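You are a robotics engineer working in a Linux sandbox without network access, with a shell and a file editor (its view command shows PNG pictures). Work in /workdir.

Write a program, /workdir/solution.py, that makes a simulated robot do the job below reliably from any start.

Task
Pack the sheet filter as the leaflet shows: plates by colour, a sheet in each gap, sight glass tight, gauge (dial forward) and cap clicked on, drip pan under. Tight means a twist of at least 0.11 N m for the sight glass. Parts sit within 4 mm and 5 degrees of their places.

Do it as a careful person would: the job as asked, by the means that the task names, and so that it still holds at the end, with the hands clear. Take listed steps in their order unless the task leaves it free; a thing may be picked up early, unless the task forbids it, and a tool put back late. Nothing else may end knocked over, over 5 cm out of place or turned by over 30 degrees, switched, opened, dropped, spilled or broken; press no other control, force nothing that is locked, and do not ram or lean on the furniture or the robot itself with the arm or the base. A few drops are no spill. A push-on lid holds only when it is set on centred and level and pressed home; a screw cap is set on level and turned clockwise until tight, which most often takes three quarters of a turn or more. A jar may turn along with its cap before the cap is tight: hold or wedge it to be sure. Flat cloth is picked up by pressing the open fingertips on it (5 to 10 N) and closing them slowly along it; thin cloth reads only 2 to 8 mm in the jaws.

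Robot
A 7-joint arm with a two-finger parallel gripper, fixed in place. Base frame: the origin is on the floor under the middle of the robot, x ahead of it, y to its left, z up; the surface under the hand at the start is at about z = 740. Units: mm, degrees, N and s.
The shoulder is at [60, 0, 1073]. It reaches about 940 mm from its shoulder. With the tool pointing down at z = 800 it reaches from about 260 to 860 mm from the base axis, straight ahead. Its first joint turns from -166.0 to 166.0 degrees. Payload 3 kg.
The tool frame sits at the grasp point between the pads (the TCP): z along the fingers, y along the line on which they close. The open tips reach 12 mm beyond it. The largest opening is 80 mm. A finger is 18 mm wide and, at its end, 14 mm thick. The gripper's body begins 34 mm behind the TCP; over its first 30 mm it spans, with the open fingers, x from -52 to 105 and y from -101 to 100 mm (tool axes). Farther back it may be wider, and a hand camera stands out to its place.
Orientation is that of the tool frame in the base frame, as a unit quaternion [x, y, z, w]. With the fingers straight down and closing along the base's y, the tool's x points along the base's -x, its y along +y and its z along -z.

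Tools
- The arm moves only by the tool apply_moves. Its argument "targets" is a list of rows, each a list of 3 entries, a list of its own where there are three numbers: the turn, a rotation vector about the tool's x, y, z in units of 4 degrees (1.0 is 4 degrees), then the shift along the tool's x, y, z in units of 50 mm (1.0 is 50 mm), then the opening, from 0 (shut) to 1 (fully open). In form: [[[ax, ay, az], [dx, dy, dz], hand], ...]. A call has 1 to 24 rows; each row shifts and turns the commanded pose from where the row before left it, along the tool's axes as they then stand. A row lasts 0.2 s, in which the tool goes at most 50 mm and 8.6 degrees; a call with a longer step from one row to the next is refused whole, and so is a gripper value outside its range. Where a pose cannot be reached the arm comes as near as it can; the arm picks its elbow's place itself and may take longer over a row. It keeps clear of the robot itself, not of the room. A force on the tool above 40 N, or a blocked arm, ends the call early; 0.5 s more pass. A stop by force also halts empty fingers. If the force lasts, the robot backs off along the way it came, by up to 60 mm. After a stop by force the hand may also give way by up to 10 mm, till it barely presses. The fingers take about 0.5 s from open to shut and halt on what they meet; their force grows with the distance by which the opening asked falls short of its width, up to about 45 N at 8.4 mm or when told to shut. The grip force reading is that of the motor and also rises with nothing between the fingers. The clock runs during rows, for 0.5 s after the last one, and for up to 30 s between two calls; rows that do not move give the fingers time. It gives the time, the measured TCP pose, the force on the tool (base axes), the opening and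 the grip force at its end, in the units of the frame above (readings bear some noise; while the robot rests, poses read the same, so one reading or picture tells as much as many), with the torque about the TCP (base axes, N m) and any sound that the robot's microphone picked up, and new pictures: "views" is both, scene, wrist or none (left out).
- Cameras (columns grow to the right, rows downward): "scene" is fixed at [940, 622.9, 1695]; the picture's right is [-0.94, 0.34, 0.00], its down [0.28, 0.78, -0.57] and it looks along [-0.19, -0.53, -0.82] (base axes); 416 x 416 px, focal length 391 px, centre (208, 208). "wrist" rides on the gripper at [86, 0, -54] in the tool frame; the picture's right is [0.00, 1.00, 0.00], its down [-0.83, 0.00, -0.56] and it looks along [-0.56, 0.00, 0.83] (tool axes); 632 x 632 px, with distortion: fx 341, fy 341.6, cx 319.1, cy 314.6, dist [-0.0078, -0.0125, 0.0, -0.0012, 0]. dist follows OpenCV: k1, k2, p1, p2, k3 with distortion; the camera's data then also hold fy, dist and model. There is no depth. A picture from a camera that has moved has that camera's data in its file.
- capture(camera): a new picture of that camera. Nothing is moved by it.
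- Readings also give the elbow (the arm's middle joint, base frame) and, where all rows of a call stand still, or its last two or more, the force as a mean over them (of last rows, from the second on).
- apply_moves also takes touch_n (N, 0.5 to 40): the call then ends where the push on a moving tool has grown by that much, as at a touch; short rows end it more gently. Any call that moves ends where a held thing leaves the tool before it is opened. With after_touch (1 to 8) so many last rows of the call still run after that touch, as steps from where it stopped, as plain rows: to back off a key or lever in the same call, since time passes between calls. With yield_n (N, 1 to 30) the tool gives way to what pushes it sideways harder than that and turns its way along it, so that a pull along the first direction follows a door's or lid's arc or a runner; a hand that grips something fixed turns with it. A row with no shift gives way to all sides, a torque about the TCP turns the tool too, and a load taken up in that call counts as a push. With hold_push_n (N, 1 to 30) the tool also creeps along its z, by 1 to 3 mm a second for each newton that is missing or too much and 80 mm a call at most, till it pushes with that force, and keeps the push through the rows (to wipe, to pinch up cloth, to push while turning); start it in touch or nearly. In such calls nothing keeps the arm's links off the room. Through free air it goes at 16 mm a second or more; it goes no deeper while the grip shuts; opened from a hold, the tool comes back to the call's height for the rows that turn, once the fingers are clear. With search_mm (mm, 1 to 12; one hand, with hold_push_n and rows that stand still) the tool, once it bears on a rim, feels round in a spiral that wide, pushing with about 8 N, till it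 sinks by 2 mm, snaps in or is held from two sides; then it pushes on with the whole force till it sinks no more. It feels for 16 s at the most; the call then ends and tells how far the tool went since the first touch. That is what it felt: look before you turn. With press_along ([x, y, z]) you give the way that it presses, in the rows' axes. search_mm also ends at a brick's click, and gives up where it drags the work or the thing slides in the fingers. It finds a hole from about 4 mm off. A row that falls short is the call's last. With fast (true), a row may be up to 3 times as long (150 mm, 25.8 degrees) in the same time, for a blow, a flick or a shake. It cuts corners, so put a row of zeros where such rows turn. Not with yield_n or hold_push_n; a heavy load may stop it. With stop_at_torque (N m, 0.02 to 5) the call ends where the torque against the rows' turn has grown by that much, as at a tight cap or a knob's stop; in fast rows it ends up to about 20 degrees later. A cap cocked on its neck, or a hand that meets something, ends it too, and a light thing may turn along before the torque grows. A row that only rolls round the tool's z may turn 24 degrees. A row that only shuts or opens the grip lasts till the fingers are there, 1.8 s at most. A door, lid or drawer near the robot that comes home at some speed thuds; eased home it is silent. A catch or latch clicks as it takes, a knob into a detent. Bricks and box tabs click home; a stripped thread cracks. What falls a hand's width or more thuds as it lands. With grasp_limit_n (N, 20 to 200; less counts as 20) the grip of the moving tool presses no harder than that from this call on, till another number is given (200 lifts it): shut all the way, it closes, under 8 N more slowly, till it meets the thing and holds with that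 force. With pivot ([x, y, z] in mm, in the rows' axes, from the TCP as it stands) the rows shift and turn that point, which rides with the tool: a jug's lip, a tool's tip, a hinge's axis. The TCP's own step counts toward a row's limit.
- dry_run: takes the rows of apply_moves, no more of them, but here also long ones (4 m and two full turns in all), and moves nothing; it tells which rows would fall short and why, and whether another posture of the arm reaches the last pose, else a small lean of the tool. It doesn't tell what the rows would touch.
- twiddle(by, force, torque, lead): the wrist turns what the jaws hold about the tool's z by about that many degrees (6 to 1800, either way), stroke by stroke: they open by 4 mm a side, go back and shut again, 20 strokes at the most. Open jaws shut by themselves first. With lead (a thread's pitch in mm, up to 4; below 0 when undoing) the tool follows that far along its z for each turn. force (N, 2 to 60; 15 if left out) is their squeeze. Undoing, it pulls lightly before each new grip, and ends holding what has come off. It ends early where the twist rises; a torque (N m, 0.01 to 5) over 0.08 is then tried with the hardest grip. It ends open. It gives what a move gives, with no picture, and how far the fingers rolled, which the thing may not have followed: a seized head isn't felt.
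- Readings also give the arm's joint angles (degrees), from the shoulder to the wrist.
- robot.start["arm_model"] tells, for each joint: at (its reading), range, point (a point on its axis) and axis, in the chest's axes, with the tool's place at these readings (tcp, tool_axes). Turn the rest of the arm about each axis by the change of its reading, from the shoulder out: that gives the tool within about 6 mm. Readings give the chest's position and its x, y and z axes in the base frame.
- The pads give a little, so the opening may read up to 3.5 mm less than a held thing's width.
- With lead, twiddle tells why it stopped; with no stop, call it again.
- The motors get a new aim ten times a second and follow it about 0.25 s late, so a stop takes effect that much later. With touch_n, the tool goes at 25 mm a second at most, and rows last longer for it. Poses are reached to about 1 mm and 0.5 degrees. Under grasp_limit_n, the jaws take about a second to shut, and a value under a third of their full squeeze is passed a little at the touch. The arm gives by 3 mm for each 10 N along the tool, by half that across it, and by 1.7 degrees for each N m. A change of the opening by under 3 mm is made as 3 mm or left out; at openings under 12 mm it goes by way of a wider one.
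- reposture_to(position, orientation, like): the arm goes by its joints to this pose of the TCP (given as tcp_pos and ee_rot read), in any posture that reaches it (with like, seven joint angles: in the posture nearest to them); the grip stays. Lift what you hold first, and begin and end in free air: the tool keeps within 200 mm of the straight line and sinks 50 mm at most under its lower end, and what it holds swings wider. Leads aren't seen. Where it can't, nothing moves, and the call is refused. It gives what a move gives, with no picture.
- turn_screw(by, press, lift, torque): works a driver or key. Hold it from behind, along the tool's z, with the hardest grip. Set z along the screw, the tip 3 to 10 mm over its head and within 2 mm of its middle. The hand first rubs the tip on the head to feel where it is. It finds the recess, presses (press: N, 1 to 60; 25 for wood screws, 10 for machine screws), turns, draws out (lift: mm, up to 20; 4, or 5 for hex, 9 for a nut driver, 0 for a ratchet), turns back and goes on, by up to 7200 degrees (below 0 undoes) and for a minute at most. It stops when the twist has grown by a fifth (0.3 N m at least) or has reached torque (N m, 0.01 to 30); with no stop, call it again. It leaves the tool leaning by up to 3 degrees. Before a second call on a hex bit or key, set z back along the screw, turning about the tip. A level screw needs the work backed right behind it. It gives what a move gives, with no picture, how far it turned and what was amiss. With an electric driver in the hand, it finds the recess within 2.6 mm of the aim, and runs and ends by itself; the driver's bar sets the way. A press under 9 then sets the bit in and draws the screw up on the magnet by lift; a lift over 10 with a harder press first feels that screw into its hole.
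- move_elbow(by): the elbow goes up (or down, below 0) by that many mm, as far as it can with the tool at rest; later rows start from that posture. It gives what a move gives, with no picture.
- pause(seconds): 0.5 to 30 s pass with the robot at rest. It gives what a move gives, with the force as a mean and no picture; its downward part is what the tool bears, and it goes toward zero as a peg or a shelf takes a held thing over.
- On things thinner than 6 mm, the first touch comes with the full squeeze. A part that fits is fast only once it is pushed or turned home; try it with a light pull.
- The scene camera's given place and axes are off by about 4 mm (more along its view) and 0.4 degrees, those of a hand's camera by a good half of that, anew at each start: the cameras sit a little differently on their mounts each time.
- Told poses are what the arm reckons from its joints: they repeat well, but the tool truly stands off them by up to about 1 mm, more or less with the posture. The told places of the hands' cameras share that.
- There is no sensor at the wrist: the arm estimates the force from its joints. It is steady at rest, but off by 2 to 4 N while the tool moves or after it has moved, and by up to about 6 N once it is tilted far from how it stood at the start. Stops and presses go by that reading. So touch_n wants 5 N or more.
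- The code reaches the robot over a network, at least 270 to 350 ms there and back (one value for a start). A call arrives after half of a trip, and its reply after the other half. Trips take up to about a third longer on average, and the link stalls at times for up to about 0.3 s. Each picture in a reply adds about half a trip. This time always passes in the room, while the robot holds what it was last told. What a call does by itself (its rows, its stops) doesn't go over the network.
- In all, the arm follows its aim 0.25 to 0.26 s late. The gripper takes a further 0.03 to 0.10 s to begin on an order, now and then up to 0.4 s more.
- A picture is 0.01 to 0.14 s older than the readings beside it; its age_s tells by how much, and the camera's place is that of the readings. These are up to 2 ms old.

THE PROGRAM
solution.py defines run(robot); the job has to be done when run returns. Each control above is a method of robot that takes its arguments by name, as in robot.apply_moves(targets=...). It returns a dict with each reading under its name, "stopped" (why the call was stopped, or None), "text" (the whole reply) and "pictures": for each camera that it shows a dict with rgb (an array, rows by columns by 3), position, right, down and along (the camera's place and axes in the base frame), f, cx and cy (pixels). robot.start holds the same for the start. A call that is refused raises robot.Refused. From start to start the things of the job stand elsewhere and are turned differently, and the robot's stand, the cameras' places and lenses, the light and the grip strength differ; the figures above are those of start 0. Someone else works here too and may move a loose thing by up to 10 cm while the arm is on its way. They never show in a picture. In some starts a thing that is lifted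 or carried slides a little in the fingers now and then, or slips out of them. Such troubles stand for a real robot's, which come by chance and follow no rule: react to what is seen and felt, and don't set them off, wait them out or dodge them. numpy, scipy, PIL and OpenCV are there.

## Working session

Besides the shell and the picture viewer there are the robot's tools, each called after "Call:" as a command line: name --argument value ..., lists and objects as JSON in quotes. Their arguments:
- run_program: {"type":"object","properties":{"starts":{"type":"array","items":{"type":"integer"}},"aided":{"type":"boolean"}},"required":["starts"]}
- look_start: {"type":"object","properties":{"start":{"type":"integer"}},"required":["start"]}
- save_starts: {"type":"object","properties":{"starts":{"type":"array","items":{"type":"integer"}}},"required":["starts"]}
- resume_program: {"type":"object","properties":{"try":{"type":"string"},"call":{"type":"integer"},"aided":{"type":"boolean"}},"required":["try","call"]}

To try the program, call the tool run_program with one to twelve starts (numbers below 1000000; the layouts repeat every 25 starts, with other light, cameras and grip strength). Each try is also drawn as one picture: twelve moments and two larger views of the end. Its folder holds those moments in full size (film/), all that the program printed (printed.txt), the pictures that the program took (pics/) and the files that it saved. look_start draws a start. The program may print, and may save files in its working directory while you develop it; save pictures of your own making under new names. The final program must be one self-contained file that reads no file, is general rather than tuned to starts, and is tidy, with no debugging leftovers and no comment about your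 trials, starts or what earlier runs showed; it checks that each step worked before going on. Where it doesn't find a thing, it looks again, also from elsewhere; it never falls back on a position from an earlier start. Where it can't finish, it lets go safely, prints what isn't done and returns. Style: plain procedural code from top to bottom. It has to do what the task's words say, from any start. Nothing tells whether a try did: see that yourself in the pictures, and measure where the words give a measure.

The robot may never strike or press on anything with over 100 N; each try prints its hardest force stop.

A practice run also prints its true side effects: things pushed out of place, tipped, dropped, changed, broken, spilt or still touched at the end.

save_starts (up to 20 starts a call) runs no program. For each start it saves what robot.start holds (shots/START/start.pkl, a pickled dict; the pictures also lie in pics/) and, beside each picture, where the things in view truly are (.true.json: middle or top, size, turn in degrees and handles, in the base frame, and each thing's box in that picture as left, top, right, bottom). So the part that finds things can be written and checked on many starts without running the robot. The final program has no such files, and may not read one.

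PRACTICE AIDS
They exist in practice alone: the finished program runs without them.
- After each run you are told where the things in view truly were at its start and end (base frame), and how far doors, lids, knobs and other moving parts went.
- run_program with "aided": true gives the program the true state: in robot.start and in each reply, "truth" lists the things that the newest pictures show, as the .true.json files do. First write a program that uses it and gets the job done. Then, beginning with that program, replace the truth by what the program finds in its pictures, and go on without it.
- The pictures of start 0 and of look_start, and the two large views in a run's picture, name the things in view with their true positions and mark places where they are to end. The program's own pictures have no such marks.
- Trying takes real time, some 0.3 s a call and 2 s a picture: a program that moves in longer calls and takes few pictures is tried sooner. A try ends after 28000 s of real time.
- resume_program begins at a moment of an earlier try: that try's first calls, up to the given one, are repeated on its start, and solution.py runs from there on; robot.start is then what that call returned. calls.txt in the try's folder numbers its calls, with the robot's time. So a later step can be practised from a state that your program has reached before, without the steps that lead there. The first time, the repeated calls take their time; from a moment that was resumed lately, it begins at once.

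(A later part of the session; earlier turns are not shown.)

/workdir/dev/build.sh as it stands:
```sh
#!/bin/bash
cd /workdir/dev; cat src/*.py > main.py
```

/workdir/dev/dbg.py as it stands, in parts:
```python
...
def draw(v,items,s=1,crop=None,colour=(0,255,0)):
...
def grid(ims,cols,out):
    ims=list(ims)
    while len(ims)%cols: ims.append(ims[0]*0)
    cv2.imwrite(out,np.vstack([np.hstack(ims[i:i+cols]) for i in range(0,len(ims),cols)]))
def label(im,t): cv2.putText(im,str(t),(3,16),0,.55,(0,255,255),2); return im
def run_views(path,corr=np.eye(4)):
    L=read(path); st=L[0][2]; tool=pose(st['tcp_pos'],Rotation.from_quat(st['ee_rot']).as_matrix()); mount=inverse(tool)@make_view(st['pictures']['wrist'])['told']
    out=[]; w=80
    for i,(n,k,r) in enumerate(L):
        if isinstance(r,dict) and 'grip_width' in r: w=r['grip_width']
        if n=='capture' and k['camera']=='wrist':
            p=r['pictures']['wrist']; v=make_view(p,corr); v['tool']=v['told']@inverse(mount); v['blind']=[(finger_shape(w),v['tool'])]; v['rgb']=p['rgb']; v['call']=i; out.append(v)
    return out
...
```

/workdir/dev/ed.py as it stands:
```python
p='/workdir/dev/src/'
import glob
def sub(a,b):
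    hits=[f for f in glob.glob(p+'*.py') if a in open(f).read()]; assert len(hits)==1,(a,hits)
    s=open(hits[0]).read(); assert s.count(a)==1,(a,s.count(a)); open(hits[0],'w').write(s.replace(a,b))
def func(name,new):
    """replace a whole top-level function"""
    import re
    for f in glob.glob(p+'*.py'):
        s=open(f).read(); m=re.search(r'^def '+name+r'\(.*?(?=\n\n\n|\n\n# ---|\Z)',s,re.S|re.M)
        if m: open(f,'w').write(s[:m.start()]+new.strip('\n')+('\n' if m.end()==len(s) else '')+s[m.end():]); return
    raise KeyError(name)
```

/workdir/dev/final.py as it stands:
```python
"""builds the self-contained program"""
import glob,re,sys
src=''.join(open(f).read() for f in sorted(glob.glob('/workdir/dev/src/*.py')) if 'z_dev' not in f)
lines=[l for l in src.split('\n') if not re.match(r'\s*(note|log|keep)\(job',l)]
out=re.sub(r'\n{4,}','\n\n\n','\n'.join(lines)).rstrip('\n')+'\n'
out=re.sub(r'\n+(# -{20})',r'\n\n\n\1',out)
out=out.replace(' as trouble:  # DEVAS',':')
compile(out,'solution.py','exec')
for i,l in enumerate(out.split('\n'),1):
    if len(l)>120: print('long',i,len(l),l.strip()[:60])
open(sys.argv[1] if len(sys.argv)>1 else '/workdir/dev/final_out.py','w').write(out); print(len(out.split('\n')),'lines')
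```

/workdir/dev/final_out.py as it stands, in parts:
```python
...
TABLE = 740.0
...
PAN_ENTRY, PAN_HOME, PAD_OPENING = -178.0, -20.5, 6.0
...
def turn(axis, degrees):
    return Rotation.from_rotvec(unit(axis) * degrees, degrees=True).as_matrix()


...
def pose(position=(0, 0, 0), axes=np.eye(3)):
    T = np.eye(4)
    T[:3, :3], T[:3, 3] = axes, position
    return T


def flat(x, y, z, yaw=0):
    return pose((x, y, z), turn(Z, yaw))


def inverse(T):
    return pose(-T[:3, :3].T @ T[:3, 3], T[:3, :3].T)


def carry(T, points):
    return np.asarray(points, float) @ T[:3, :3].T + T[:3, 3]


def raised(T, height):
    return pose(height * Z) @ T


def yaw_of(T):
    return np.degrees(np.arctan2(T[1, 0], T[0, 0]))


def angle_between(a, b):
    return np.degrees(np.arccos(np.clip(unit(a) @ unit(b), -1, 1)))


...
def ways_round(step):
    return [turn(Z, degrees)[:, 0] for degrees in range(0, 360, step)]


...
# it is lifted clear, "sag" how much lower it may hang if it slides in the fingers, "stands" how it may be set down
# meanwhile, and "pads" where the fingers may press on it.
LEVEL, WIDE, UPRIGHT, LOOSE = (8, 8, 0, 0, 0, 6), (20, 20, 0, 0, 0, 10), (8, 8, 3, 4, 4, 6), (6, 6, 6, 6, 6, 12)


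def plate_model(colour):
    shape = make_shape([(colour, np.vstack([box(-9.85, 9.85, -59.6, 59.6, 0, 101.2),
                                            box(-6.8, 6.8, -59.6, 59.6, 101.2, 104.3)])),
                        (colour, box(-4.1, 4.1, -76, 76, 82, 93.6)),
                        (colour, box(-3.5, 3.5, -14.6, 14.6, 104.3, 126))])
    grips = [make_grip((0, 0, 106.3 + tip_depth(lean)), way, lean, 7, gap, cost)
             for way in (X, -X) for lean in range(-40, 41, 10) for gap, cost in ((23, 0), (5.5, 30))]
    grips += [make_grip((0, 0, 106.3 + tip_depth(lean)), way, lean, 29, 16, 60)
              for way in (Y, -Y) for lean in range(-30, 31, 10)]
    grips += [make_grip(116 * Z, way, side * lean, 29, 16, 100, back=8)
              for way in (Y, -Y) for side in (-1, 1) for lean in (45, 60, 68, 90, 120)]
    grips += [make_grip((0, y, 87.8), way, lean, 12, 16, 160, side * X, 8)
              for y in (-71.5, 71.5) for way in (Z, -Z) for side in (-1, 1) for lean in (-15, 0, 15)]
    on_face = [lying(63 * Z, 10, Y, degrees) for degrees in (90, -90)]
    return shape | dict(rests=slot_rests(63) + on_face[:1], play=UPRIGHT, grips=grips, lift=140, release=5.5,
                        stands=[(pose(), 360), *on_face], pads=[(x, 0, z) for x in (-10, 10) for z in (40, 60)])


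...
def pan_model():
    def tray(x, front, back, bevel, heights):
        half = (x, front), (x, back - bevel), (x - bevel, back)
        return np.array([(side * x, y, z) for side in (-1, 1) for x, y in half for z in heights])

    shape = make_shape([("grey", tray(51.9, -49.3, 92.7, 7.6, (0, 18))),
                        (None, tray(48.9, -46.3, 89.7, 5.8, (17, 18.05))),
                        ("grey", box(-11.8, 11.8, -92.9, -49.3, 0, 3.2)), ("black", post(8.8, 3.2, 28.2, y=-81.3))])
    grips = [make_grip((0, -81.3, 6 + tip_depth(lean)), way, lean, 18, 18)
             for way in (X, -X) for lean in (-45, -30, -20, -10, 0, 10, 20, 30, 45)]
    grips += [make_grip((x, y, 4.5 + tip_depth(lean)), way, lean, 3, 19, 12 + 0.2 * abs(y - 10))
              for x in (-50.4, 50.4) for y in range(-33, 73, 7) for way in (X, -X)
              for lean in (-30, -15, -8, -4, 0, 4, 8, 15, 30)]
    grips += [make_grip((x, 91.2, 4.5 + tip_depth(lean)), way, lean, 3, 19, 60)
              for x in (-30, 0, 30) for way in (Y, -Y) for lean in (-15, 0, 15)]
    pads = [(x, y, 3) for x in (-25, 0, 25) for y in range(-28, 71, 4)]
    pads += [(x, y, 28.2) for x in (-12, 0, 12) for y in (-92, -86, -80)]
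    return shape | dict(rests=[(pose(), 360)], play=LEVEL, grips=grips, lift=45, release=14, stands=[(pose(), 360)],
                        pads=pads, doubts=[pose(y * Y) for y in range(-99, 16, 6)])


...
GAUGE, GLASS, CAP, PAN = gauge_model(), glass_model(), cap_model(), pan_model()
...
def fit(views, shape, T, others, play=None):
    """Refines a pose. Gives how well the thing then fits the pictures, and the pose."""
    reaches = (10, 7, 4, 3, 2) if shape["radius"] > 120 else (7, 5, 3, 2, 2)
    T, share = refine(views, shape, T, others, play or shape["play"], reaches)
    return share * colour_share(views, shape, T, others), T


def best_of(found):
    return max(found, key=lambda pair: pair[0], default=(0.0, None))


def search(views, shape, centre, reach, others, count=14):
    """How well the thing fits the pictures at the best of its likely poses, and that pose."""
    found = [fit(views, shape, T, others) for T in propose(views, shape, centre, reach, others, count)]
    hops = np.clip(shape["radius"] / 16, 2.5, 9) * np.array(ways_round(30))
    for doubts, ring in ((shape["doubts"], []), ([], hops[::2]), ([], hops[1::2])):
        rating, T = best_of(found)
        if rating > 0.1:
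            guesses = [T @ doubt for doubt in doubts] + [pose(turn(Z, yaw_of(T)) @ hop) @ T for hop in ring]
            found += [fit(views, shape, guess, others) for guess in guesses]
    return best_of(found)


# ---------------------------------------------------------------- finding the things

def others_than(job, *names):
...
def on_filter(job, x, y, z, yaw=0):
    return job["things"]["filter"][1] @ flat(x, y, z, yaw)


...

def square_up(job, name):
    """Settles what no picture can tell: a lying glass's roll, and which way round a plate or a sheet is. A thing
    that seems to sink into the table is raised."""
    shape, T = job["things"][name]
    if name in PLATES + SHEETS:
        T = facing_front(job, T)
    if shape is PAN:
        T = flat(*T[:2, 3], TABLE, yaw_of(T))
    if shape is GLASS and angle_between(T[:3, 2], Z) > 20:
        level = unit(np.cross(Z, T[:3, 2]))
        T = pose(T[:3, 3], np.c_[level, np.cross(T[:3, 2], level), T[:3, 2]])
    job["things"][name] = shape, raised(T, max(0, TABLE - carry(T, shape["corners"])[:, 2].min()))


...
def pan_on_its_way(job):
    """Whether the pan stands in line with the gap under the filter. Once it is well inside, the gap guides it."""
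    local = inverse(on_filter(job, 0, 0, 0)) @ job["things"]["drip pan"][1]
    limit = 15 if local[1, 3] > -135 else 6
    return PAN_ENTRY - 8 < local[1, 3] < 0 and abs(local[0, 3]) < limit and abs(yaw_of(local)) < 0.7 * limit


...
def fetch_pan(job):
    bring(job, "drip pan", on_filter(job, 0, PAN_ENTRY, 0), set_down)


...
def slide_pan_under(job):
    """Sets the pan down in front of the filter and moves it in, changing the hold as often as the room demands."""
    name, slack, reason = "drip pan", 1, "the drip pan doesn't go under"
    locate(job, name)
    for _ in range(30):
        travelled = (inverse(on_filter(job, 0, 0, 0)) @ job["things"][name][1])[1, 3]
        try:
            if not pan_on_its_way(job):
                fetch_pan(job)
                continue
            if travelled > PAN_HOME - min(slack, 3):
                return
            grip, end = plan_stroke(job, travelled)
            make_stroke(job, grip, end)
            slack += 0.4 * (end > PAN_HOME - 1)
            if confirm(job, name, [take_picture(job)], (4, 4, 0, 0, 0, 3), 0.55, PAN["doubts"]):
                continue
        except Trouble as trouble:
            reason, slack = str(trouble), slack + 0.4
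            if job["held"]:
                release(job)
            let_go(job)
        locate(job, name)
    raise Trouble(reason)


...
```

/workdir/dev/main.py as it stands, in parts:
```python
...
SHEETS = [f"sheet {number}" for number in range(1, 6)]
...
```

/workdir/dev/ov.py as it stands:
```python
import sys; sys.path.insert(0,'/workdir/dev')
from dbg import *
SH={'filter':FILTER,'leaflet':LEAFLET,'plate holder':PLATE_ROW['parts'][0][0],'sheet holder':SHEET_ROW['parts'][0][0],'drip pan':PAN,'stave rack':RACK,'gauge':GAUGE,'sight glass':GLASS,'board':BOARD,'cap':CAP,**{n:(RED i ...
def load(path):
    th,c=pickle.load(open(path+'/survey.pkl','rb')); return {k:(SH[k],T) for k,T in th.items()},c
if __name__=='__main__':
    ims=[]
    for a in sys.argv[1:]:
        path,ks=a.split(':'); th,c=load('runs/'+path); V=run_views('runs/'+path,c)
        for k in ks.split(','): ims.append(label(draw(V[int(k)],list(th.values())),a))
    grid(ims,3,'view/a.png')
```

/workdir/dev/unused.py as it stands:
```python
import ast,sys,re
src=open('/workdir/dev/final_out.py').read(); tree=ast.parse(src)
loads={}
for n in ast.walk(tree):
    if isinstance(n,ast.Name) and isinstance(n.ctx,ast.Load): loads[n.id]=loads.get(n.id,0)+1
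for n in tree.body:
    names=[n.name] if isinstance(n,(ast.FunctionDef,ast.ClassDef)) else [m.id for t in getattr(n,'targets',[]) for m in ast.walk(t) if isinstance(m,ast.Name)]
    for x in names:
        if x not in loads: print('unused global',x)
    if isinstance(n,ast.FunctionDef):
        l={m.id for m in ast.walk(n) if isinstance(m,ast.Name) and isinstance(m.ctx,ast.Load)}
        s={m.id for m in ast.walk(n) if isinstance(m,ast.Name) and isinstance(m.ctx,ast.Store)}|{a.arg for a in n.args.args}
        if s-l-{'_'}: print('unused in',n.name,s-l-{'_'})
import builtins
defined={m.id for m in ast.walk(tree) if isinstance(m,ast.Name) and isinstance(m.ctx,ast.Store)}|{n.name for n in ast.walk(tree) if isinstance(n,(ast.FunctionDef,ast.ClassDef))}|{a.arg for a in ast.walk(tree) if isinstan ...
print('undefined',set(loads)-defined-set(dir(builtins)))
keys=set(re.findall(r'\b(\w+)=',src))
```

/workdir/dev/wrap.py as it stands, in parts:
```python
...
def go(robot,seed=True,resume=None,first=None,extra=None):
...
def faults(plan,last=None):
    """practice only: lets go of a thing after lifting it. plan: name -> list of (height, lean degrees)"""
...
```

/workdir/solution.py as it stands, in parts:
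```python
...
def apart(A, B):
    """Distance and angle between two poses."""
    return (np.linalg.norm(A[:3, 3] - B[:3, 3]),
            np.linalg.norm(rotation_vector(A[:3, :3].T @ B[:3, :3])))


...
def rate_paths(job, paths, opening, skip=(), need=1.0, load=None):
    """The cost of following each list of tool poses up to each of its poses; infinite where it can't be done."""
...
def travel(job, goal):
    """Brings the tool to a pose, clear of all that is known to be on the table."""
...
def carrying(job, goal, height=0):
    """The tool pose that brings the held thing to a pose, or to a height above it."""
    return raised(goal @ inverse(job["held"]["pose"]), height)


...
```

```bash
cd /workdir; cp -r dev/src /tmp/src_v2; python3 - <<'E'
import sys; sys.path.insert(0,'/workdir/dev')
from ed import *
sub("""# meanwhile, and "pads" where the fingers may press on it.
LEVEL, WIDE, UPRIGHT, LOOSE = (8, 8, 0, 0, 0, 6), (20, 20, 0, 0, 0, 10), (8, 8, 3, 4, 4, 6), (6, 6, 6, 6, 6, 12)
""","""# meanwhile, and "pads" where the fingers may press on it. "fallen" is its model for when it lies on other things.
LEVEL, WIDE, UPRIGHT, LOOSE = (8, 8, 0, 0, 0, 6), (20, 20, 0, 0, 0, 10), (8, 8, 3, 4, 4, 6), (6, 6, 6, 6, 6, 12)


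def fallen_model(shape, rest):
    \"\"\"A flat thing that has come to lie on something else, wholly or with one side.\"\"\"
    askew = [pose(axes=turn(way, degrees)) @ rest for way in ways_round(60) for degrees in (9, 18)]
    rests = [raised(T, -carry(T, shape["corners"])[:, 2].min()) for T in askew] + [raised(rest, 30)]
    return shape | dict(rests=[(T, 360) for T in rests], play=UPRIGHT)
""")
sub("""                        pads=pads, doubts=[pose(y * Y) for y in range(-99, 16, 6)])""",
"""                        pads=pads, doubts=[pose(y * Y) for y in range(-99, 16, 6)], fallen=fallen_model(shape, pose()))""")
sub("""                        stands=[(pose(), 360), *on_face], pads=[(x, 0, z) for x in (-10, 10) for z in (40, 60)])""",
"""                        stands=[(pose(), 360), *on_face], pads=[(x, 0, z) for x in (-10, 10) for z in (40, 60)],
                        fallen=fallen_model(shape, on_face[0][0]))""")
sub("""            found += [fit(views, shape, guess, others) for guess in guesses]
    return best_of(found)""","""            found += [fit(views, shape, guess, others) for guess in guesses]
    rating, T = best_of(found)
    if "fallen" in shape and 0.05 < rating < 0.55:
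        rating, T = search(views, shape["fallen"], carry(T, shape["middle"]), 50, others)
        found.append((0.8 * rating, T))
    return best_of(found)""")
sub("""    if shape is PAN:
        T = flat(""","""    if shape is PAN and lies_level(T):
        T = flat(""")
sub("""def square_up(job, name):""","""def lies_level(T):
    return angle_between(T[:3, 2], Z) < 3 and T[2, 3] < TABLE + 12


def square_up(job, name):""")
sub("""    local = inverse(on_filter(job, 0, 0, 0)) @ job["things"]["drip pan"][1]
    limit = 15 if local[1, 3] > -135 else 6
    return PAN_ENTRY - 8 < local[1, 3] < 0 and abs(local[0, 3]) < limit and abs(yaw_of(local)) < 0.7 * limit""",
"""    T = job["things"]["drip pan"][1]
    local = inverse(on_filter(job, 0, 0, 0)) @ T
    limit = 15 if local[1, 3] > -135 else 6
    in_line = abs(local[0, 3]) < limit and abs(yaw_of(local)) < 0.7 * limit
    return lies_level(T) and in_line and PAN_ENTRY - 8 < local[1, 3] < 0""")
sub("""    for _ in range(30):
        travelled = (inverse(on_filter(job, 0, 0, 0)) @ job["things"][name][1])[1, 3]
        try:
            if not pan_on_its_way(job):
                fetch_pan(job)
                continue
            if travelled > PAN_HOME - min(slack, 3):
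                return
            grip,""","""    for _ in range(25):
        if not pan_on_its_way(job):
            fetch_pan(job)
        travelled = (inverse(on_filter(job, 0, 0, 0)) @ job["things"][name][1])[1, 3]
        if travelled > PAN_HOME - min(slack, 3):
            return
        try:
            grip,""")
E
sh dev/build.sh; python3 dev/final.py; python3 dev/unused.py; awk 'length>120' dev/final_out.py; grep -n "^def slide_pan_under" -A26 dev/final_out.py; grep -h "stroke" runs/05[0-7]*/log.txt -c | sort -n | tail -5
```

```text
1800 lines
undefined {'Rotation', 'suppress', 'ConvexHull', 'np', 'cv2'}
1721:def slide_pan_under(job):
1722-    """Sets the pan down in front of the filter and moves it in, changing the hold as often as the room demands."""
1723-    name, slack, reason = "drip pan", 1, "the drip pan doesn't go under"
1724-    locate(job, name)
1725-    for _ in range(25):
1726-        if not pan_on_its_way(job):
1727-            fetch_pan(job)
1728-        travelled = (inverse(on_filter(job, 0, 0, 0)) @ job["things"][name][1])[1, 3]
1729-        if travelled > PAN_HOME - min(slack, 3):
1730-            return
1731-        try:
1732-            grip, end = plan_stroke(job, travelled)
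1733-            make_stroke(job, grip, end)
1734-            slack += 0.4 * (end > PAN_HOME - 1)
1735-            if confirm(job, name, [take_picture(job)], (4, 4, 0, 0, 0, 3), 0.55, PAN["doubts"]):
1736-                continue
1737-        except Trouble as trouble:
1738-            reason, slack = str(trouble), slack + 0.4
1739-            if job["held"]:
1740-                release(job)
1741-            let_go(job)
1742-        locate(job, name)
1743-    raise Trouble(reason)
1744-
1745-
1746-def fit_part(job, name):
1747-    """One step of the leaflet."""
10
13
17
19
25
```

```bash
cd /workdir; python3 - <<'E'
import sys; sys.path.insert(0,'/workdir/dev')
from ed import *
sub("    for _ in range(25):\n        if not pan_on_its_way","    for _ in range(30):\n        if not pan_on_its_way")
E
sh dev/build.sh
cat > dev/faultsol.py <<'E'
import sys,os; sys.path.insert(0,'/workdir/dev')
from wrap import *
import numpy as np
def over(base,x,y,height,axis=None,deg=0):
    def act(job):
        h=job['held']; S=h['shape']; B=job['things'][base][1]
        c=[B@main.flat(x,y,height,yaw)@main.pose(axes=main.turn(main.Y,s*deg))@main.pose(-S['middle']) for yaw in range(0,360,30) for s in (1,-1)]
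        cost=main.rate_paths(job,[[main.carrying(job,T)] for T in c],30,need=5)[:,0]+[0.1*main.apart(T,h['origin'])[1] for T in c]
        main.travel(job,main.carrying(job,c[cost.argmin()]))
    return act
def run(robot):
    s=int(os.getcwd().split('start')[-1].split('_')[0])
    plans={1169:{'drip pan':[(45,over('board',20,-40,75))]},1170:{'drip pan':[(45,over('board',-45,30,70))]},
           1171:{'drip pan':[(45,over('sheet holder',40,30,85))]},1172:{'drip pan':[(45,over('plate holder',60,50,80))]},
           1173:{'second blue plate':[(140,over('plate holder',30,45,110,deg=50))]},1174:{'second blue plate':[(140,over('plate holder',0,0,110,deg=50))]}}
    if s in plans: faults(plans[s],last=list(plans[s])[0])
    go(robot,seed=False)
E
cp dev/faultsol.py solution.py
```

```text
(no output)
```

Call:
run_program --starts '[115,1169,1170,1171,1173,1174]'

```text
start 115: the program ran to its end; ended at 819 s after 354 calls; force stops 0; side effects: none; picture: runs/059_start115/film.png
truly, at the start (base frame, mm): inlet plate middle [512.0, -281.0, 813.0], turned 68.0 degrees; outlet plate middle [549.0, -188.0, 813.0], turned 68.0 degrees; inlet plate middle [531.0, -235.0, 813.0], turned 68.0 degrees; outlet plate middle [568.0, -142.0, 813.0], turned 68.0 degrees; filter sheet middle [756.0, -219.0, 810.0], turned 62.0 degrees; filter sheet middle [773.0, -186.0, 810.0], turned 62.0 degrees; filter sheet middle [791.0, -152.0, 810.0], turned 62.0 degrees; filter sheet middle [809.0, -118.0, 810.0], turned 62.0 degrees; filter sheet middle [826.0, -85.0, 810.0], turned 62.0 degrees; drip pan middle [678.0, 262.0, 755.0], turned 87.0 degrees; pressure gauge middle [706.0, 371.0, 790.0], turned 82.0 degrees; sight glass middle [630.0, 382.0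, 787.0], turned 82.0 degrees; vent cap middle [560.0, 392.0, 757.0], turned 82.0 degrees; leaflet middle [405.0, 230.0, 873.0], turned 92.0 degrees; fittings board middle [635.0, 382.0, 752.0], turned 82.0 degrees; oak stave middle [602.0, 531.0, 800.0], turned 90.0 degrees
truly, at the end (base frame, mm): inlet plate middle [639.0, -3.0, 843.0], turned 90.0 degrees; outlet plate middle [639.0, 22.0, 843.0], turned 90.0 degrees; inlet plate middle [640.0, 48.0, 843.0], turned 90.0 degrees; outlet plate middle [639.0, 74.0, 843.0], turned 90.0 degrees; filter sheet middle [640.0, 88.0, 840.0], turned 90.0 degrees; filter sheet middle [640.0, 61.0, 840.0], turned 90.0 degrees; filter sheet middle [640.0, 36.0, 840.0], turned 90.0 degrees; filter sheet middle [639.0, 10.0, 840.0], turned 90.0 degrees; filter sheet middle [639.0, -17.0, 840.0], turned 90.0 degrees; drip pan middle [658.0, 35.0, 755.0], turned 90.0 degrees; pressure gauge middle [638.0, -79.0, 895.0], turned 90.0 degrees; sight glass middle [640.0, 149.0, 891.0], turned 41.0 degrees; vent cap middle [640.0, 149.0, 928.0], turned 15.0 degrees; leaflet middle [405.0, 230.0, 873.0], turned 92.0 degrees; fittings board middle [635.0, 382.0, 752.0], turned 82.0 degrees; oak stave middle [602.0, 531.0, 800.0], turned 90.0 degrees
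The filter is packed.
607 s 270 MB

start 1169: the program ran to its end; ended at 1225 s after 534 calls; force stops 0; side effects: none; picture: runs/059_start1169/film.png
truly, at the start (base frame, mm): inlet plate middle [499.0, -110.0, 813.0], turned 96.0 degrees; outlet plate middle [488.0, -11.0, 813.0], turned 96.0 degrees; inlet plate middle [493.0, -60.0, 813.0], turned 96.0 degrees; outlet plate middle [482.0, 39.0, 813.0], turned 96.0 degrees; filter sheet middle [641.0, -249.0, 810.0], turned 56.0 degrees; filter sheet middle [662.0, -218.0, 810.0], turned 56.0 degrees; filter sheet middle [683.0, -186.0, 810.0], turned 56.0 degrees; filter sheet middle [704.0, -155.0, 810.0], turned 56.0 degrees; filter sheet middle [726.0, -123.0, 810.0], turned 56.0 degrees; drip pan middle [754.0, 329.0, 755.0], turned 88.0 degrees; pressure gauge middle [622.0, 409.0, 764.0], turned -148.0 degrees; sight glass middle [720.0, 517.0, 787.0], turned 63.0 degrees; vent cap middle [658.0, 549.0, 757.0], turned 63.0 degrees; leaflet middle [499.0, 395.0, 873.0], turned 89.0 degrees
truly, at the end (base frame, mm): inlet plate middle [690.0, 97.0, 843.0], turned 90.0 degrees; outlet plate middle [690.0, 121.0, 843.0], turned 90.0 degrees; inlet plate middle [690.0, 147.0, 843.0], turned 90.0 degrees; outlet plate middle [691.0, 174.0, 843.0], turned 90.0 degrees; filter sheet middle [690.0, 187.0, 840.0], turned 90.0 degrees; filter sheet middle [690.0, 161.0, 840.0], turned 90.0 degrees; filter sheet middle [689.0, 133.0, 840.0], turned 90.0 degrees; filter sheet middle [690.0, 108.0, 840.0], turned 90.0 degrees; filter sheet middle [690.0, 82.0, 840.0], turned 90.0 degrees; drip pan middle [709.0, 134.0, 755.0], turned 90.0 degrees; pressure gauge middle [688.0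, 21.0, 895.0], turned 90.0 degrees; sight glass middle [690.0, 249.0, 891.0], turned 115.0 degrees; vent cap middle [690.0, 249.0, 928.0], turned -137.0 degrees; leaflet middle [499.0, 395.0, 873.0], turned 89.0 degrees
Stopped: practice ends. Not done: drip pan.
784 s 265 MB

start 1170: the program ran to its end; ended at 911 s after 417 calls; force stops 0; side effects: none; picture: runs/059_start1170/film.png
truly, at the start (base frame, mm): inlet plate middle [796.0, 316.0, 813.0], turned -106.0 degrees; outlet plate middle [769.0, 220.0, 813.0], turned -106.0 degrees; inlet plate middle [782.0, 268.0, 813.0], turned -106.0 degrees; outlet plate middle [755.0, 172.0, 813.0], turned -106.0 degrees; filter sheet middle [491.0, 266.0, 810.0], turned -105.0 degrees; filter sheet middle [482.0, 229.0, 810.0], turned -105.0 degrees; filter sheet middle [472.0, 193.0, 810.0], turned -105.0 degrees; filter sheet middle [462.0, 156.0, 810.0], turned -105.0 degrees; filter sheet middle [452.0, 119.0, 810.0], turned -105.0 degrees; drip pan middle [600.0, -219.0, 755.0], turned -94.0 degrees; pressure gauge middle [604.0, -438.0, 790.0], turned -72.0 degrees; sight glass middle [678.0, -414.0, 787.0], turned -72.0 degrees; vent cap middle [759.0, -375.0, 757.0], turned -4.0 degrees
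truly, at the end (base frame, mm): inlet plate middle [661.0, 4.0, 843.0], turned -90.0 degrees; outlet plate middle [661.0, -21.0, 843.0], turned -90.0 degrees; inlet plate middle [660.0, -49.0, 843.0], turned -90.0 degrees; outlet plate middle [660.0, -73.0, 843.0], turned -90.0 degrees; filter sheet middle [480.0, 378.0, 742.0], turned 75.0 degrees; filter sheet middle [482.0, 230.0, 810.0], turned -105.0 degrees; filter sheet middle [472.0, 193.0, 810.0], turned -105.0 degrees; filter sheet middle [462.0, 156.0, 810.0], turned -105.0 degrees; filter sheet middle [660.0, 18.0, 840.0], turned -90.0 degrees; drip pan middle [600.0, -219.0, 755.0], turned -94.0 degrees; pressure gauge middle [604.0, -438.0, 790.0], turned -72.0 degrees; sight glass middle [678.0, -414.0, 787.0], turned -72.0 degrees; vent cap middle [759.0, -375.0, 757.0], turned -4.0 degrees
Stopped: the arm can't get there (it found no way there; nothing moved). Not done: sheet 2, sheet 3, sheet 4, sheet 5, gauge, sight glass, cap, drip pan.
729 s 284 MB

start 1171: the program ran to its end; ended at 1052 s after 477 calls; force stops 0; side effects: none; picture: runs/059_start1171/film.png
truly, at the start (base frame, mm): inlet plate middle [485.0, -268.0, 813.0], turned 99.0 degrees; outlet plate middle [469.0, -169.0, 813.0], turned 99.0 degrees; inlet plate middle [477.0, -219.0, 813.0], turned 99.0 degrees; outlet plate middle [460.0, -120.0, 813.0], turned 99.0 degrees; filter sheet middle [708.0, -300.0, 810.0], turned 106.0 degrees; filter sheet middle [697.0, -264.0, 810.0], turned 106.0 degrees; filter sheet middle [687.0, -227.0, 810.0], turned 106.0 degrees; filter sheet middle [677.0, -190.0, 810.0], turned 106.0 degrees; filter sheet middle [666.0, -154.0, 810.0], turned 106.0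 degrees; drip pan middle [716.0, 242.0, 755.0], turned 104.0 degrees; pressure gauge middle [744.0, 382.0, 790.0], turned 88.0 degrees; sight glass middle [654.0, 398.0, 764.0], turned -16.0 degrees; vent cap middle [591.0, 403.0, 757.0], turned -30.0 degrees; plate holder middle [473.0, -194.0, 753.0], turned 99.0 degrees; sheet holder middle [687.0, -227.0, 757.0], turned 106.0 degrees
truly, at the end (base frame, mm): inlet plate middle [590.0, -3.0, 843.0], turned 90.0 degrees; outlet plate middle [588.0, 22.0, 843.0], turned 90.0 degrees; inlet plate middle [589.0, 49.0, 843.0], turned 90.0 degrees; outlet plate middle [589.0, 74.0, 843.0], turned 90.0 degrees; filter sheet middle [590.0, -17.0, 840.0], turned 90.0 degrees; filter sheet middle [590.0, 9.0, 840.0], turned 90.0 degrees; filter sheet middle [589.0, 35.0, 840.0], turned 90.0 degrees; filter sheet middle [590.0, 61.0, 840.0], turned 90.0 degrees; filter sheet middle [590.0, 87.0, 840.0], turned 90.0 degrees; drip pan middle [610.0, 35.0, 755.0], turned 90.0 degrees; pressure gauge middle [588.0, -79.0, 895.0], turned 90.0 degrees; sight glass middle [590.0, 149.0, 891.0], turned -146.0 degrees; vent cap middle [590.0, 149.0, 928.0], turned -31.0 degrees; plate holder middle [473.0, -194.0, 753.0], turned 99.0 degrees
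Stopped: practice ends. Not done: drip pan.
764 s 271 MB

start 1173: the program ran to its end; ended at 936 s after 365 calls; force stops 0; side effects: none; picture: runs/059_start1173/film.png
truly, at the start (base frame, mm): inlet plate middle [848.0, 201.0, 813.0], turned -102.0 degrees; outlet plate middle [827.0, 104.0, 813.0], turned -102.0 degrees; inlet plate middle [838.0, 153.0, 813.0], turned -102.0 degrees; outlet plate middle [816.0, 55.0, 813.0], turned -102.0 degrees; filter sheet middle [559.0, 153.0, 810.0], turned -72.0 degrees; filter sheet middle [571.0, 116.0, 810.0], turned -72.0 degrees; filter sheet middle [583.0, 80.0, 810.0], turned -72.0 degrees; filter sheet middle [595.0, 44.0, 810.0], turned -72.0 degrees; filter sheet middle [607.0, 8.0, 810.0], turned -72.0 degrees; drip pan middle [545.0, -319.0, 755.0], turned -75.0 degrees; pressure gauge middle [544.0, -449.0, 756.0], turned 83.0 degrees; sight glass middle [615.0, -481.0, 787.0], turned -81.0 degrees; vent cap middle [684.0, -469.0, 757.0], turned -81.0 degrees
truly, at the end (base frame, mm): inlet plate middle [660.0, -97.0, 843.0], turned -90.0 degrees; outlet plate middle [661.0, -121.0, 843.0], turned -90.0 degrees; inlet plate middle [660.0, -149.0, 843.0], turned -90.0 degrees; outlet plate middle [660.0, -173.0, 843.0], turned 90.0 degrees; filter sheet middle [559.0, 153.0, 810.0], turned -72.0 degrees; filter sheet middle [571.0, 116.0, 810.0], turned -72.0 degrees; filter sheet middle [583.0, 80.0, 810.0], turned -72.0 degrees; filter sheet middle [595.0, 44.0, 810.0], turned -72.0 degrees; filter sheet middle [607.0, 8.0, 810.0], turned -72.0 degrees; drip pan middle [545.0, -319.0, 755.0], turned -75.0 degrees; pressure gauge middle [544.0, -449.0, 756.0],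 turned 83.0 degrees; sight glass middle [615.0, -481.0, 787.0], turned -81.0 degrees; vent cap middle [684.0, -469.0, 757.0], turned -81.0 degrees
Stopped: practice ends. Not done: second blue plate, sheet 1, sheet 2, sheet 3, sheet 4, sheet 5, gauge, sight glass, cap, drip pan.
687 s 273 MB

start 1174: the program ran to its end; ended at 352 s after 160 calls; force stops 0; side effects: none; picture: runs/059_start1174/film.png
truly, at the start (base frame, mm): inlet plate middle [450.0, -124.0, 813.0], turned 114.0 degrees; outlet plate middle [409.0, -33.0, 813.0], turned 114.0 degrees; inlet plate middle [430.0, -79.0, 813.0], turned 114.0 degrees; outlet plate middle [389.0, 13.0, 813.0], turned 114.0 degrees; filter sheet middle [644.0, -106.0, 810.0], turned 107.0 degrees; filter sheet middle [633.0, -69.0, 810.0], turned 107.0 degrees; filter sheet middle [622.0, -33.0, 810.0], turned 107.0 degrees; filter sheet middle [611.0, 3.0, 810.0], turned 107.0 degrees; filter sheet middle [600.0, 40.0, 810.0], turned 107.0 degrees; drip pan middle [622.0, 471.0, 755.0], turned 98.0 degrees; pressure gauge middle [682.0, 593.0, 790.0], turned 79.0 degrees; sight glass middle [594.0, 599.0, 764.0], turned 110.0 degrees; vent cap middle [538.0, 622.0, 757.0], turned 79.0 degrees; plate holder middle [420.0, -56.0, 753.0], turned 114.0 degrees; sheet holder middle [622.0, -33.0, 757.0], turned 107.0 degrees
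truly, at the end (base frame, mm): inlet plate middle [540.0, 197.0, 843.0], turned 90.0 degrees; outlet plate middle [540.0, 222.0, 843.0], turned 90.0 degrees; inlet plate middle [541.0, 249.0, 843.0], turned 90.0 degrees; outlet plate middle [539.0, 273.0, 843.0], turned -90.0 degrees; filter sheet middle [644.0, -106.0, 810.0], turned 107.0 degrees; filter sheet middle [633.0, -69.0, 810.0], turned 107.0 degrees; filter sheet middle [622.0, -33.0, 810.0], turned 107.0 degrees; filter sheet middle [611.0, 3.0, 810.0], turned 107.0 degrees; filter sheet middle [600.0, 40.0, 810.0], turned 107.0 degrees; drip pan middle [622.0, 471.0, 755.0], turned 98.0 degrees; pressure gauge middle [682.0, 593.0, 790.0], turned 79.0 degrees; sight glass middle [594.0, 599.0, 764.0], turned 110.0 degrees; vent cap middle [538.0, 622.0, 757.0], turned 79.0 degrees; plate holder middle [419.0, -56.0, 753.0], turned 114.0 degrees
Stopped: practice ends. Not done: second blue plate, sheet 1, sheet 2, sheet 3, sheet 4, sheet 5, gauge, sight glass, cap, drip pan.
308 s 266 MB
```

```bash
cd /workdir; for s in 1169 1171 1173 1174; do echo == $s; grep -v "^  \[" runs/059_start$s/log.txt | grep -A14 FAULT | cut -c1-170; done; echo == 1170; grep -v "^  \[" runs/059_start1170/log.txt | cut -c1-170 | sed -n '12,70p'
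```

```text
== 1169
== 1171
FAULT drip pan 45
took drip pan lean 10 drop 0 o36
TROUBLE the drip pan slipped out of the fingers
confirm2 drip pan moved [3.3 0.2] colour 0.18 0.20 [-234.7  -56.7  116.4] yaw -14.0 tilt 0.2
drip pan 0.64 [-232.   -59.3   34.3] yaw -14.3 tilt 0.7
confirm2 drip pan moved [0.1 0. ] colour 0.88 0.81 [-231.9  -59.4   34.3] yaw -14.3 tilt 0.7
off 262.7 14.3
plan drip pan: direct 40 best 40 of 1 here 346 there 165
confirm1 drip pan moved [0.6 0.2] colour 0.90 0.81 [-231.4  -59.3   34.3] yaw -14.5 tilt 0.7
took drip pan lean 10 drop 0 o36
TROUBLE the arm was stopped on its way (the held thing left the tool; the commanded pose is now the measured one)
confirm2 drip pan moved [18.6  2.6] colour 0.20 0.22 [  -1.4 -173.3   80.9] yaw 2.5 tilt 2.5
drip pan 0.81 [   0.9 -209.6    0. ] yaw 1.8 tilt 0.0
confirm2 drip pan moved [0.1 0. ] colour 0.93 0.85 [   0.9 -209.5    0. ] yaw 1.9 tilt 0.0
off 31.5 1.9
== 1173
FAULT second blue plate 140
took second blue plate lean 0 drop 0 o30
TROUBLE the second blue plate slipped out of the fingers
confirm2 second blue plate moved [2.7 2.3] colour 0.04 0.11 [-271.5  215.6  211.5] yaw -9.0 tilt 49.7
second blue plate 0.79 [-232.9  258.5   19.1] yaw -101.1 tilt 90.3
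confirm2 second blue plate moved [3.2 1.4] colour 0.94 0.82 [-233.4  257.    21.9] yaw -96.3 tilt 89.1
off 334.3 163.3
plan second blue plate: direct inf best 555 of 273 here 2 there 32
confirm1 second blue plate moved [0.5 0.2] colour 0.96 0.67 [-233.9  256.9   23.5] yaw 83.9 tilt 89.1
took second blue plate lean 15 drop 0 o28
TROUBLE a pose is out of reach
confirm2 second blue plate moved [1.8 0.3] colour 0.93 0.76 [-232.3  257.1   22.1] yaw 83.3 tilt 89.2
off 333.9 163.4
plan second blue plate: direct inf best 554 of 273 here 2 there 32
confirm1 second blue plate moved [0.7 0.1] colour 0.95 0.64 [-232.9  257.4   23.6] yaw 83.4 tilt 89.2
== 1174
FAULT second blue plate 140
took second blue plate lean 10 drop 0 o30
TROUBLE the second blue plate slipped out of the fingers
confirm2 second blue plate moved [2.3 1.2] colour 0.17 0.15 [-245.5  138.1  210.8] yaw 25.1 tilt 50.5
second blue plate 0.64 [-258.7  132.6   32.7] yaw -66.4 tilt 90.0
confirm2 second blue plate moved [1.7 2.1] colour 0.88 0.89 [-258.7  132.9   34.4] yaw -122.4 tilt 89.4
off 377.5 92.1
plan second blue plate: direct inf best 267 of 107 here 13 there 30
confirm1 second blue plate moved [1.3 0.6] colour 0.93 0.77 [-257.5  132.4   34.4] yaw 57.0 tilt 89.4
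took second blue plate lean 68 drop 0 o45
in hand second blue plate 0.78 [-0.1  0.1 -0.2] [-0.2 -0.2  0.1]
set down left 0.0 over -0.4
confirm2 second blue plate moved [0.5 0.3] colour 0.81 0.93 [ 5.380e+01 -2.052e+02 -1.000e-01] yaw -0.0 tilt 0.2
off 208.0 0.2
plan second blue plate: direct 33 best 33 of 1 here 33 there 30
== 1170
cap 0.47 [340.1  96.8   8.6] yaw 88.4 tilt 0.0
plan first red plate: direct 51 best 51 of 1 here 20 there 48
confirm1 first red plate moved [0.7 0.1] colour 0.90 0.88 [-350.3  134.8   10. ] yaw -16.1 tilt 0.0
took first red plate lean 10 drop 0 o30
in hand first red plate 0.85 [-1.   0.5  0.6] [0.1 0.2 0.2]
set down left 1.2 over -0.6
confirm1 first red plate moved [0.2 0.2] colour 0.99 0.82 [-39.5  -0.6  39.5] yaw 0.2 tilt 0.3
off 1.0 0.3
plan second red plate: direct 14 best 14 of 1 here 25 there 47
confirm1 second red plate moved [0.7 0.1] colour 0.97 0.88 [-302.2  121.    10. ] yaw -16.1 tilt 0.0
took second red plate lean 0 drop 0 o30
in hand second red plate 0.87 [0.1 0.5 0.1] [ 0.1 -0.   0.3]
set down left 0.0 over -0.2
confirm1 second red plate moved [0.4 0.3] colour 0.99 0.82 [13.3 -1.7 39.4] yaw 0.3 tilt 0.3
off 0.8 0.4
plan first blue plate: direct 38 best 38 of 1 here 34 there 33
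confirm1 first blue plate moved [0.4 0.1] colour 0.81 0.90 [-254.1  106.9   10. ] yaw -16.1 tilt 0.0
took first blue plate lean 0 drop 0 o30
in hand first blue plate 0.91 [-0.1  0.5  0.3] [ 0.1 -0.   0.3]
set down left 0.0 over -0.4
confirm1 first blue plate moved [0.4 0.2] colour 0.93 0.85 [-13.1  -1.6  39.4] yaw 0.1 tilt 0.2
off 0.6 0.2
plan second blue plate: direct 33 best 33 of 1 here 38 there 33
confirm1 second blue plate moved [0.5 0.1] colour 0.79 0.86 [-206.3   93.3   10. ] yaw -16.1 tilt 0.0
took second blue plate lean 0 drop 0 o30
in hand second blue plate 0.86 [-0.3  0.5  0.4] [ 0.1 -0.2  0.3]
set down left 0.0 over -0.4
confirm1 second blue plate moved [0.2 0.3] colour 0.89 0.83 [38.2 -1.8 39.5] yaw 0.1 tilt 0.1
off 0.9 0.1
plan sheet 1: direct 62 best 62 of 1 here 192 there 144
confirm1 sheet 1 moved [1.7 0.3] colour 0.00 0.10 [-335.9 -159.4   10. ] yaw -14.8 tilt 0.0
TROUBLE the sheet 1 is not where it was
confirm2 sheet 1 moved [4.6 3.4] colour 0.20 0.07 [-334.1 -157.     9.5] yaw -15.4 tilt 3.4
sheet 1 0.41 [-308.2 -188.8   19.6] yaw 164.8 tilt 22.5
confirm2 sheet 1 moved [5.4 2.2] colour 0.18 0.49 [-305.3 -186.7   15.6] yaw 165.2 tilt 20.6
off 286.7 26.9
plan sheet 1: direct 51 best 51 of 1 here 185 there 144
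confirm1 sheet 1 moved [1.9 0.4] colour 0.87 0.59 [-308.6 -190.7   22.9] yaw -14.8 tilt 22.5
took sheet 1 lean 10 drop 16 o24
in hand sheet 1 0.76 [ 3.1  0.4 22.9] [ 0.1 14.7  0.2]
set down left 41.6 over 40.0
in hand sheet 1 0.63 [ 0.6  0.1 -1.1] [ 0.1 -0.9 -0.1]
set down left 43.3 over 41.7
in hand sheet 1 0.59 [-0.   0.1 -0. ] [-0.  -0.   0.2]
set down left 43.4 over 41.7
in hand sheet 1 0.47 [-0.2 -0.1 -0. ] [ 0.1  0.1 -0.2]
set down left 44.6 over 43.1
in hand sheet 1 0.70 [3.  0.  5.5] [ 0.  13.4 -0. ]
set down left 26.7 over 25.1
TROUBLE the sheet 1 doesn't go down
in hand sheet 1 0.37 [0.7 0.  0.1] [-0.  -0.5  0. ]
set down left 0.0 over -0.6
confirm2 sheet 1 moved [9.2 3.3] colour 0.78 0.19 [-346.2 -159.1    8.4] yaw -15.0 tilt 3.1
sheet 1 0.26 [-392.1 -127.2    4.3] yaw -106.1 tilt 26.2
sheet 1 0.30 [-397.5 -125.6    4.7] yaw -104.7 tilt 21.6
sheet 1 0.66 [-154.3 -209.1   10.2] yaw 165.1 tilt 0.2
confirm2 sheet 1 moved [0.5 0.1] colour 0.84 0.89 [-153.9 -209.2    9.9] yaw 165.1 tilt 0.1
off 233.5 14.9
plan sheet 1: direct 65 best 65 of 1 here 173 there 144
```

View /workdir/runs/059_start1170/film.png

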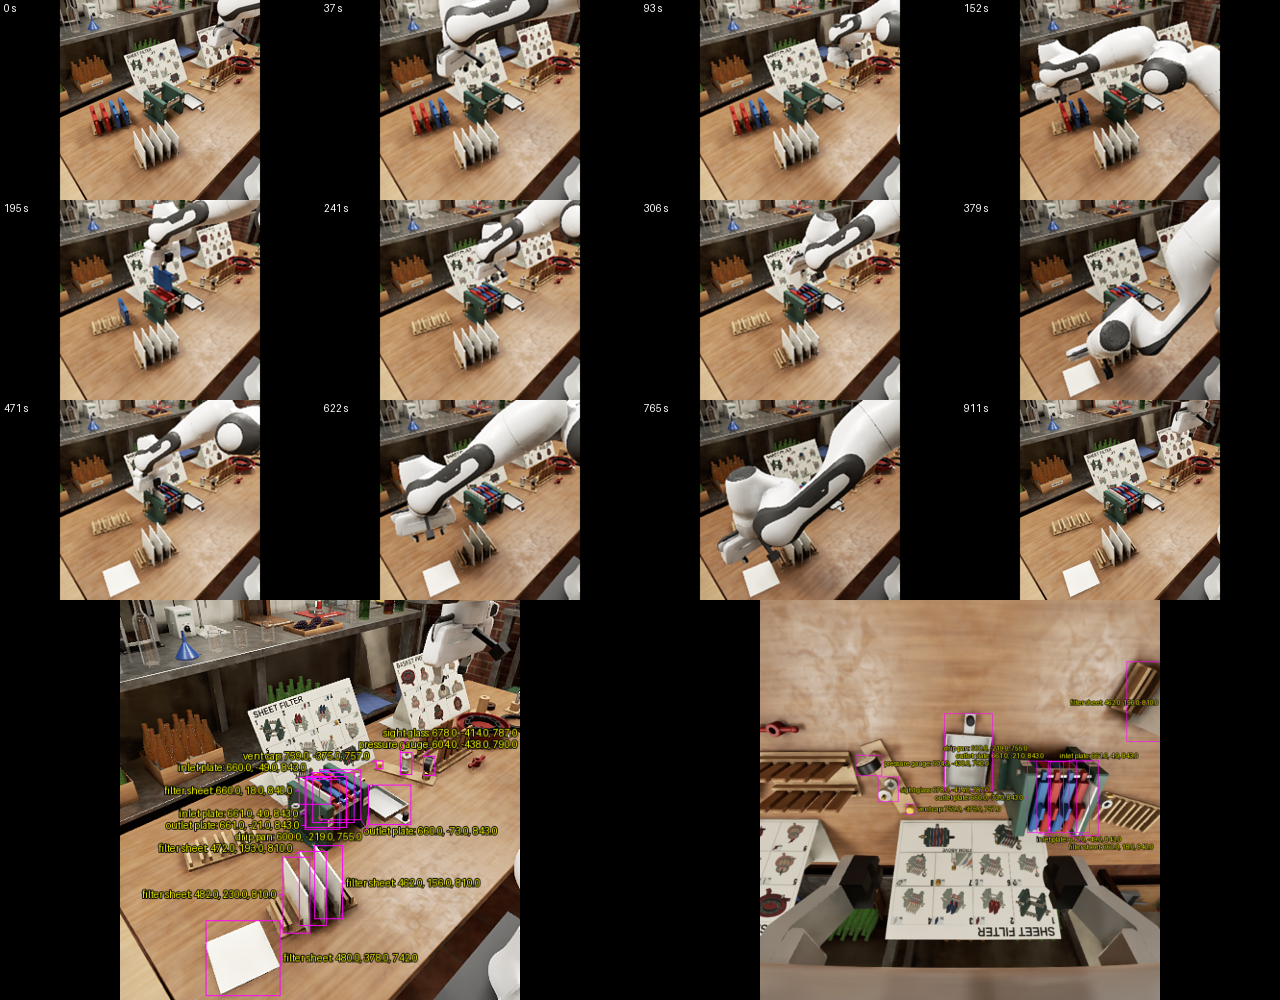

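```bash
cd /workdir; grep -v "^  \[" runs/059_start1170/log.txt | cut -c1-170 | sed -n '1,12p'; grep -v "^  \[" runs/059_start1169/log.txt | grep -A8 "plan drip pan" | head -30 | cut -c1-170; cat > /tmp/g3.py <<'E'
import sys,time; sys.path.insert(0,'/workdir/dev')
from ov import *
np.set_printoptions(suppress=True,precision=1,linewidth=200)
path='/workdir/runs/059_start1170'; th,c=load(path); V=run_views(path,c)
print([v['call'] for v in V[:20]])
items=[th[n] for n in SHEETS]
grid([label(draw(v,items),k) for k,v in list(enumerate(V))[3:9]],3,'/workdir/view/a.png')
E
python3 /tmp/g3.py; grep -h "sheet holder [0-9]" runs/05[0-9]*/log.txt | awk '{print $3}' | sort -n | head -30 | tr '\n' ' '; grep -h "plate holder [0-9]" runs/05[0-9]*/log.txt | awk '{print $3}' | sort -n | head -20 | tr '\n' ' '
```

```text
filter 0.49 [662.2 -33.5 740. ] yaw -89.9 tilt 0.0
ports 0.81 0.43
leaflet 0.76 [168.  245.4   0. ] yaw -0.0 tilt 0.0
plate holder 0.66 [-278.2  113.4    0. ] yaw -16.0 tilt 0.0
sheet holder 0.52 [-263.9 -180.3    0. ] yaw -15.1 tilt 0.0
drip pan 0.73 [184.2 -61.8   0. ] yaw -3.7 tilt 0.0
stave rack 0.50 [579.3  -4.4   0. ] yaw -179.9 tilt 0.0
filter 0.50 [662.2 -33.5 740. ] yaw -89.9 tilt 0.0
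gauge 0.56 [408.6 -55.6  12.7] yaw 17.9 tilt 6.7
sight glass 0.49 [378.8  15.4   8.8] yaw 92.0 tilt 0.0
board 0.48 [380.3  11.1   0. ] yaw 18.0 tilt 0.0
cap 0.47 [340.1  96.8   8.6] yaw 88.4 tilt 0.0
plan drip pan: direct 89 best 89 of 1 here 65 there 15
confirm1 drip pan moved [0.4 0. ] colour 0.78 0.79 [194.7 -65.4   0. ] yaw -1.5 tilt 0.0
TROUBLE a pose is out of reach
in hand drip pan 0.83 [-0.7  0.2  0.8] [0.  0.2 0. ]
set down left 0.0 over -0.7
confirm2 drip pan moved [1.  0.1] colour 0.91 0.88 [194.4 -66.2   0. ] yaw -1.8 tilt 0.0
off 224.3 1.8
plan drip pan: direct 89 best 89 of 1 here 65 there 15
confirm1 drip pan moved [0.7 0. ] colour 0.79 0.80 [194.9 -65.6   0. ] yaw -1.8 tilt 0.0
took drip pan lean 4 drop 0 o22
in hand drip pan 0.78 [-0.4  0.2  0.6] [0.  0.2 0.1]
set down left 0.0 over -0.2
confirm1 drip pan moved [0.3 0.2] colour 0.81 0.85 [   0.2 -178.     0. ] yaw 0.1 tilt 0.3
off 0.3 0.4
confirm2 sight glass moved [0.6 0.9] colour 0.59 0.74 [382.6 -31.7   8.1] yaw -81.8 tilt 0.2
confirm2 gauge moved [0.5 0.5] colour 0.85 0.77 [254.2  99.   20.2] yaw 119.4 tilt 85.4
[2, 4, 6, 8, 10, 12, 14, 16, 18, 20, 22, 24, 26, 28, 30, 32, 35, 41, 48, 51]
0.52 0.52 0.54 0.55 0.55 0.57 0.58 0.59 0.59 0.60 0.60 0.60 0.61 0.61 0.61 0.61 0.61 0.62 0.62 0.62 0.62 0.63 0.63 0.63 0.64 0.65 0.65 0.65 0.65 0.65 0.51 0.58 0.59 0.61 0.63 0.65 0.66 0.66 0.66 0.66 0.66 0.66 0.67 0.67 0.67 0.68 0.68 0.68 0.68 0.69 
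```

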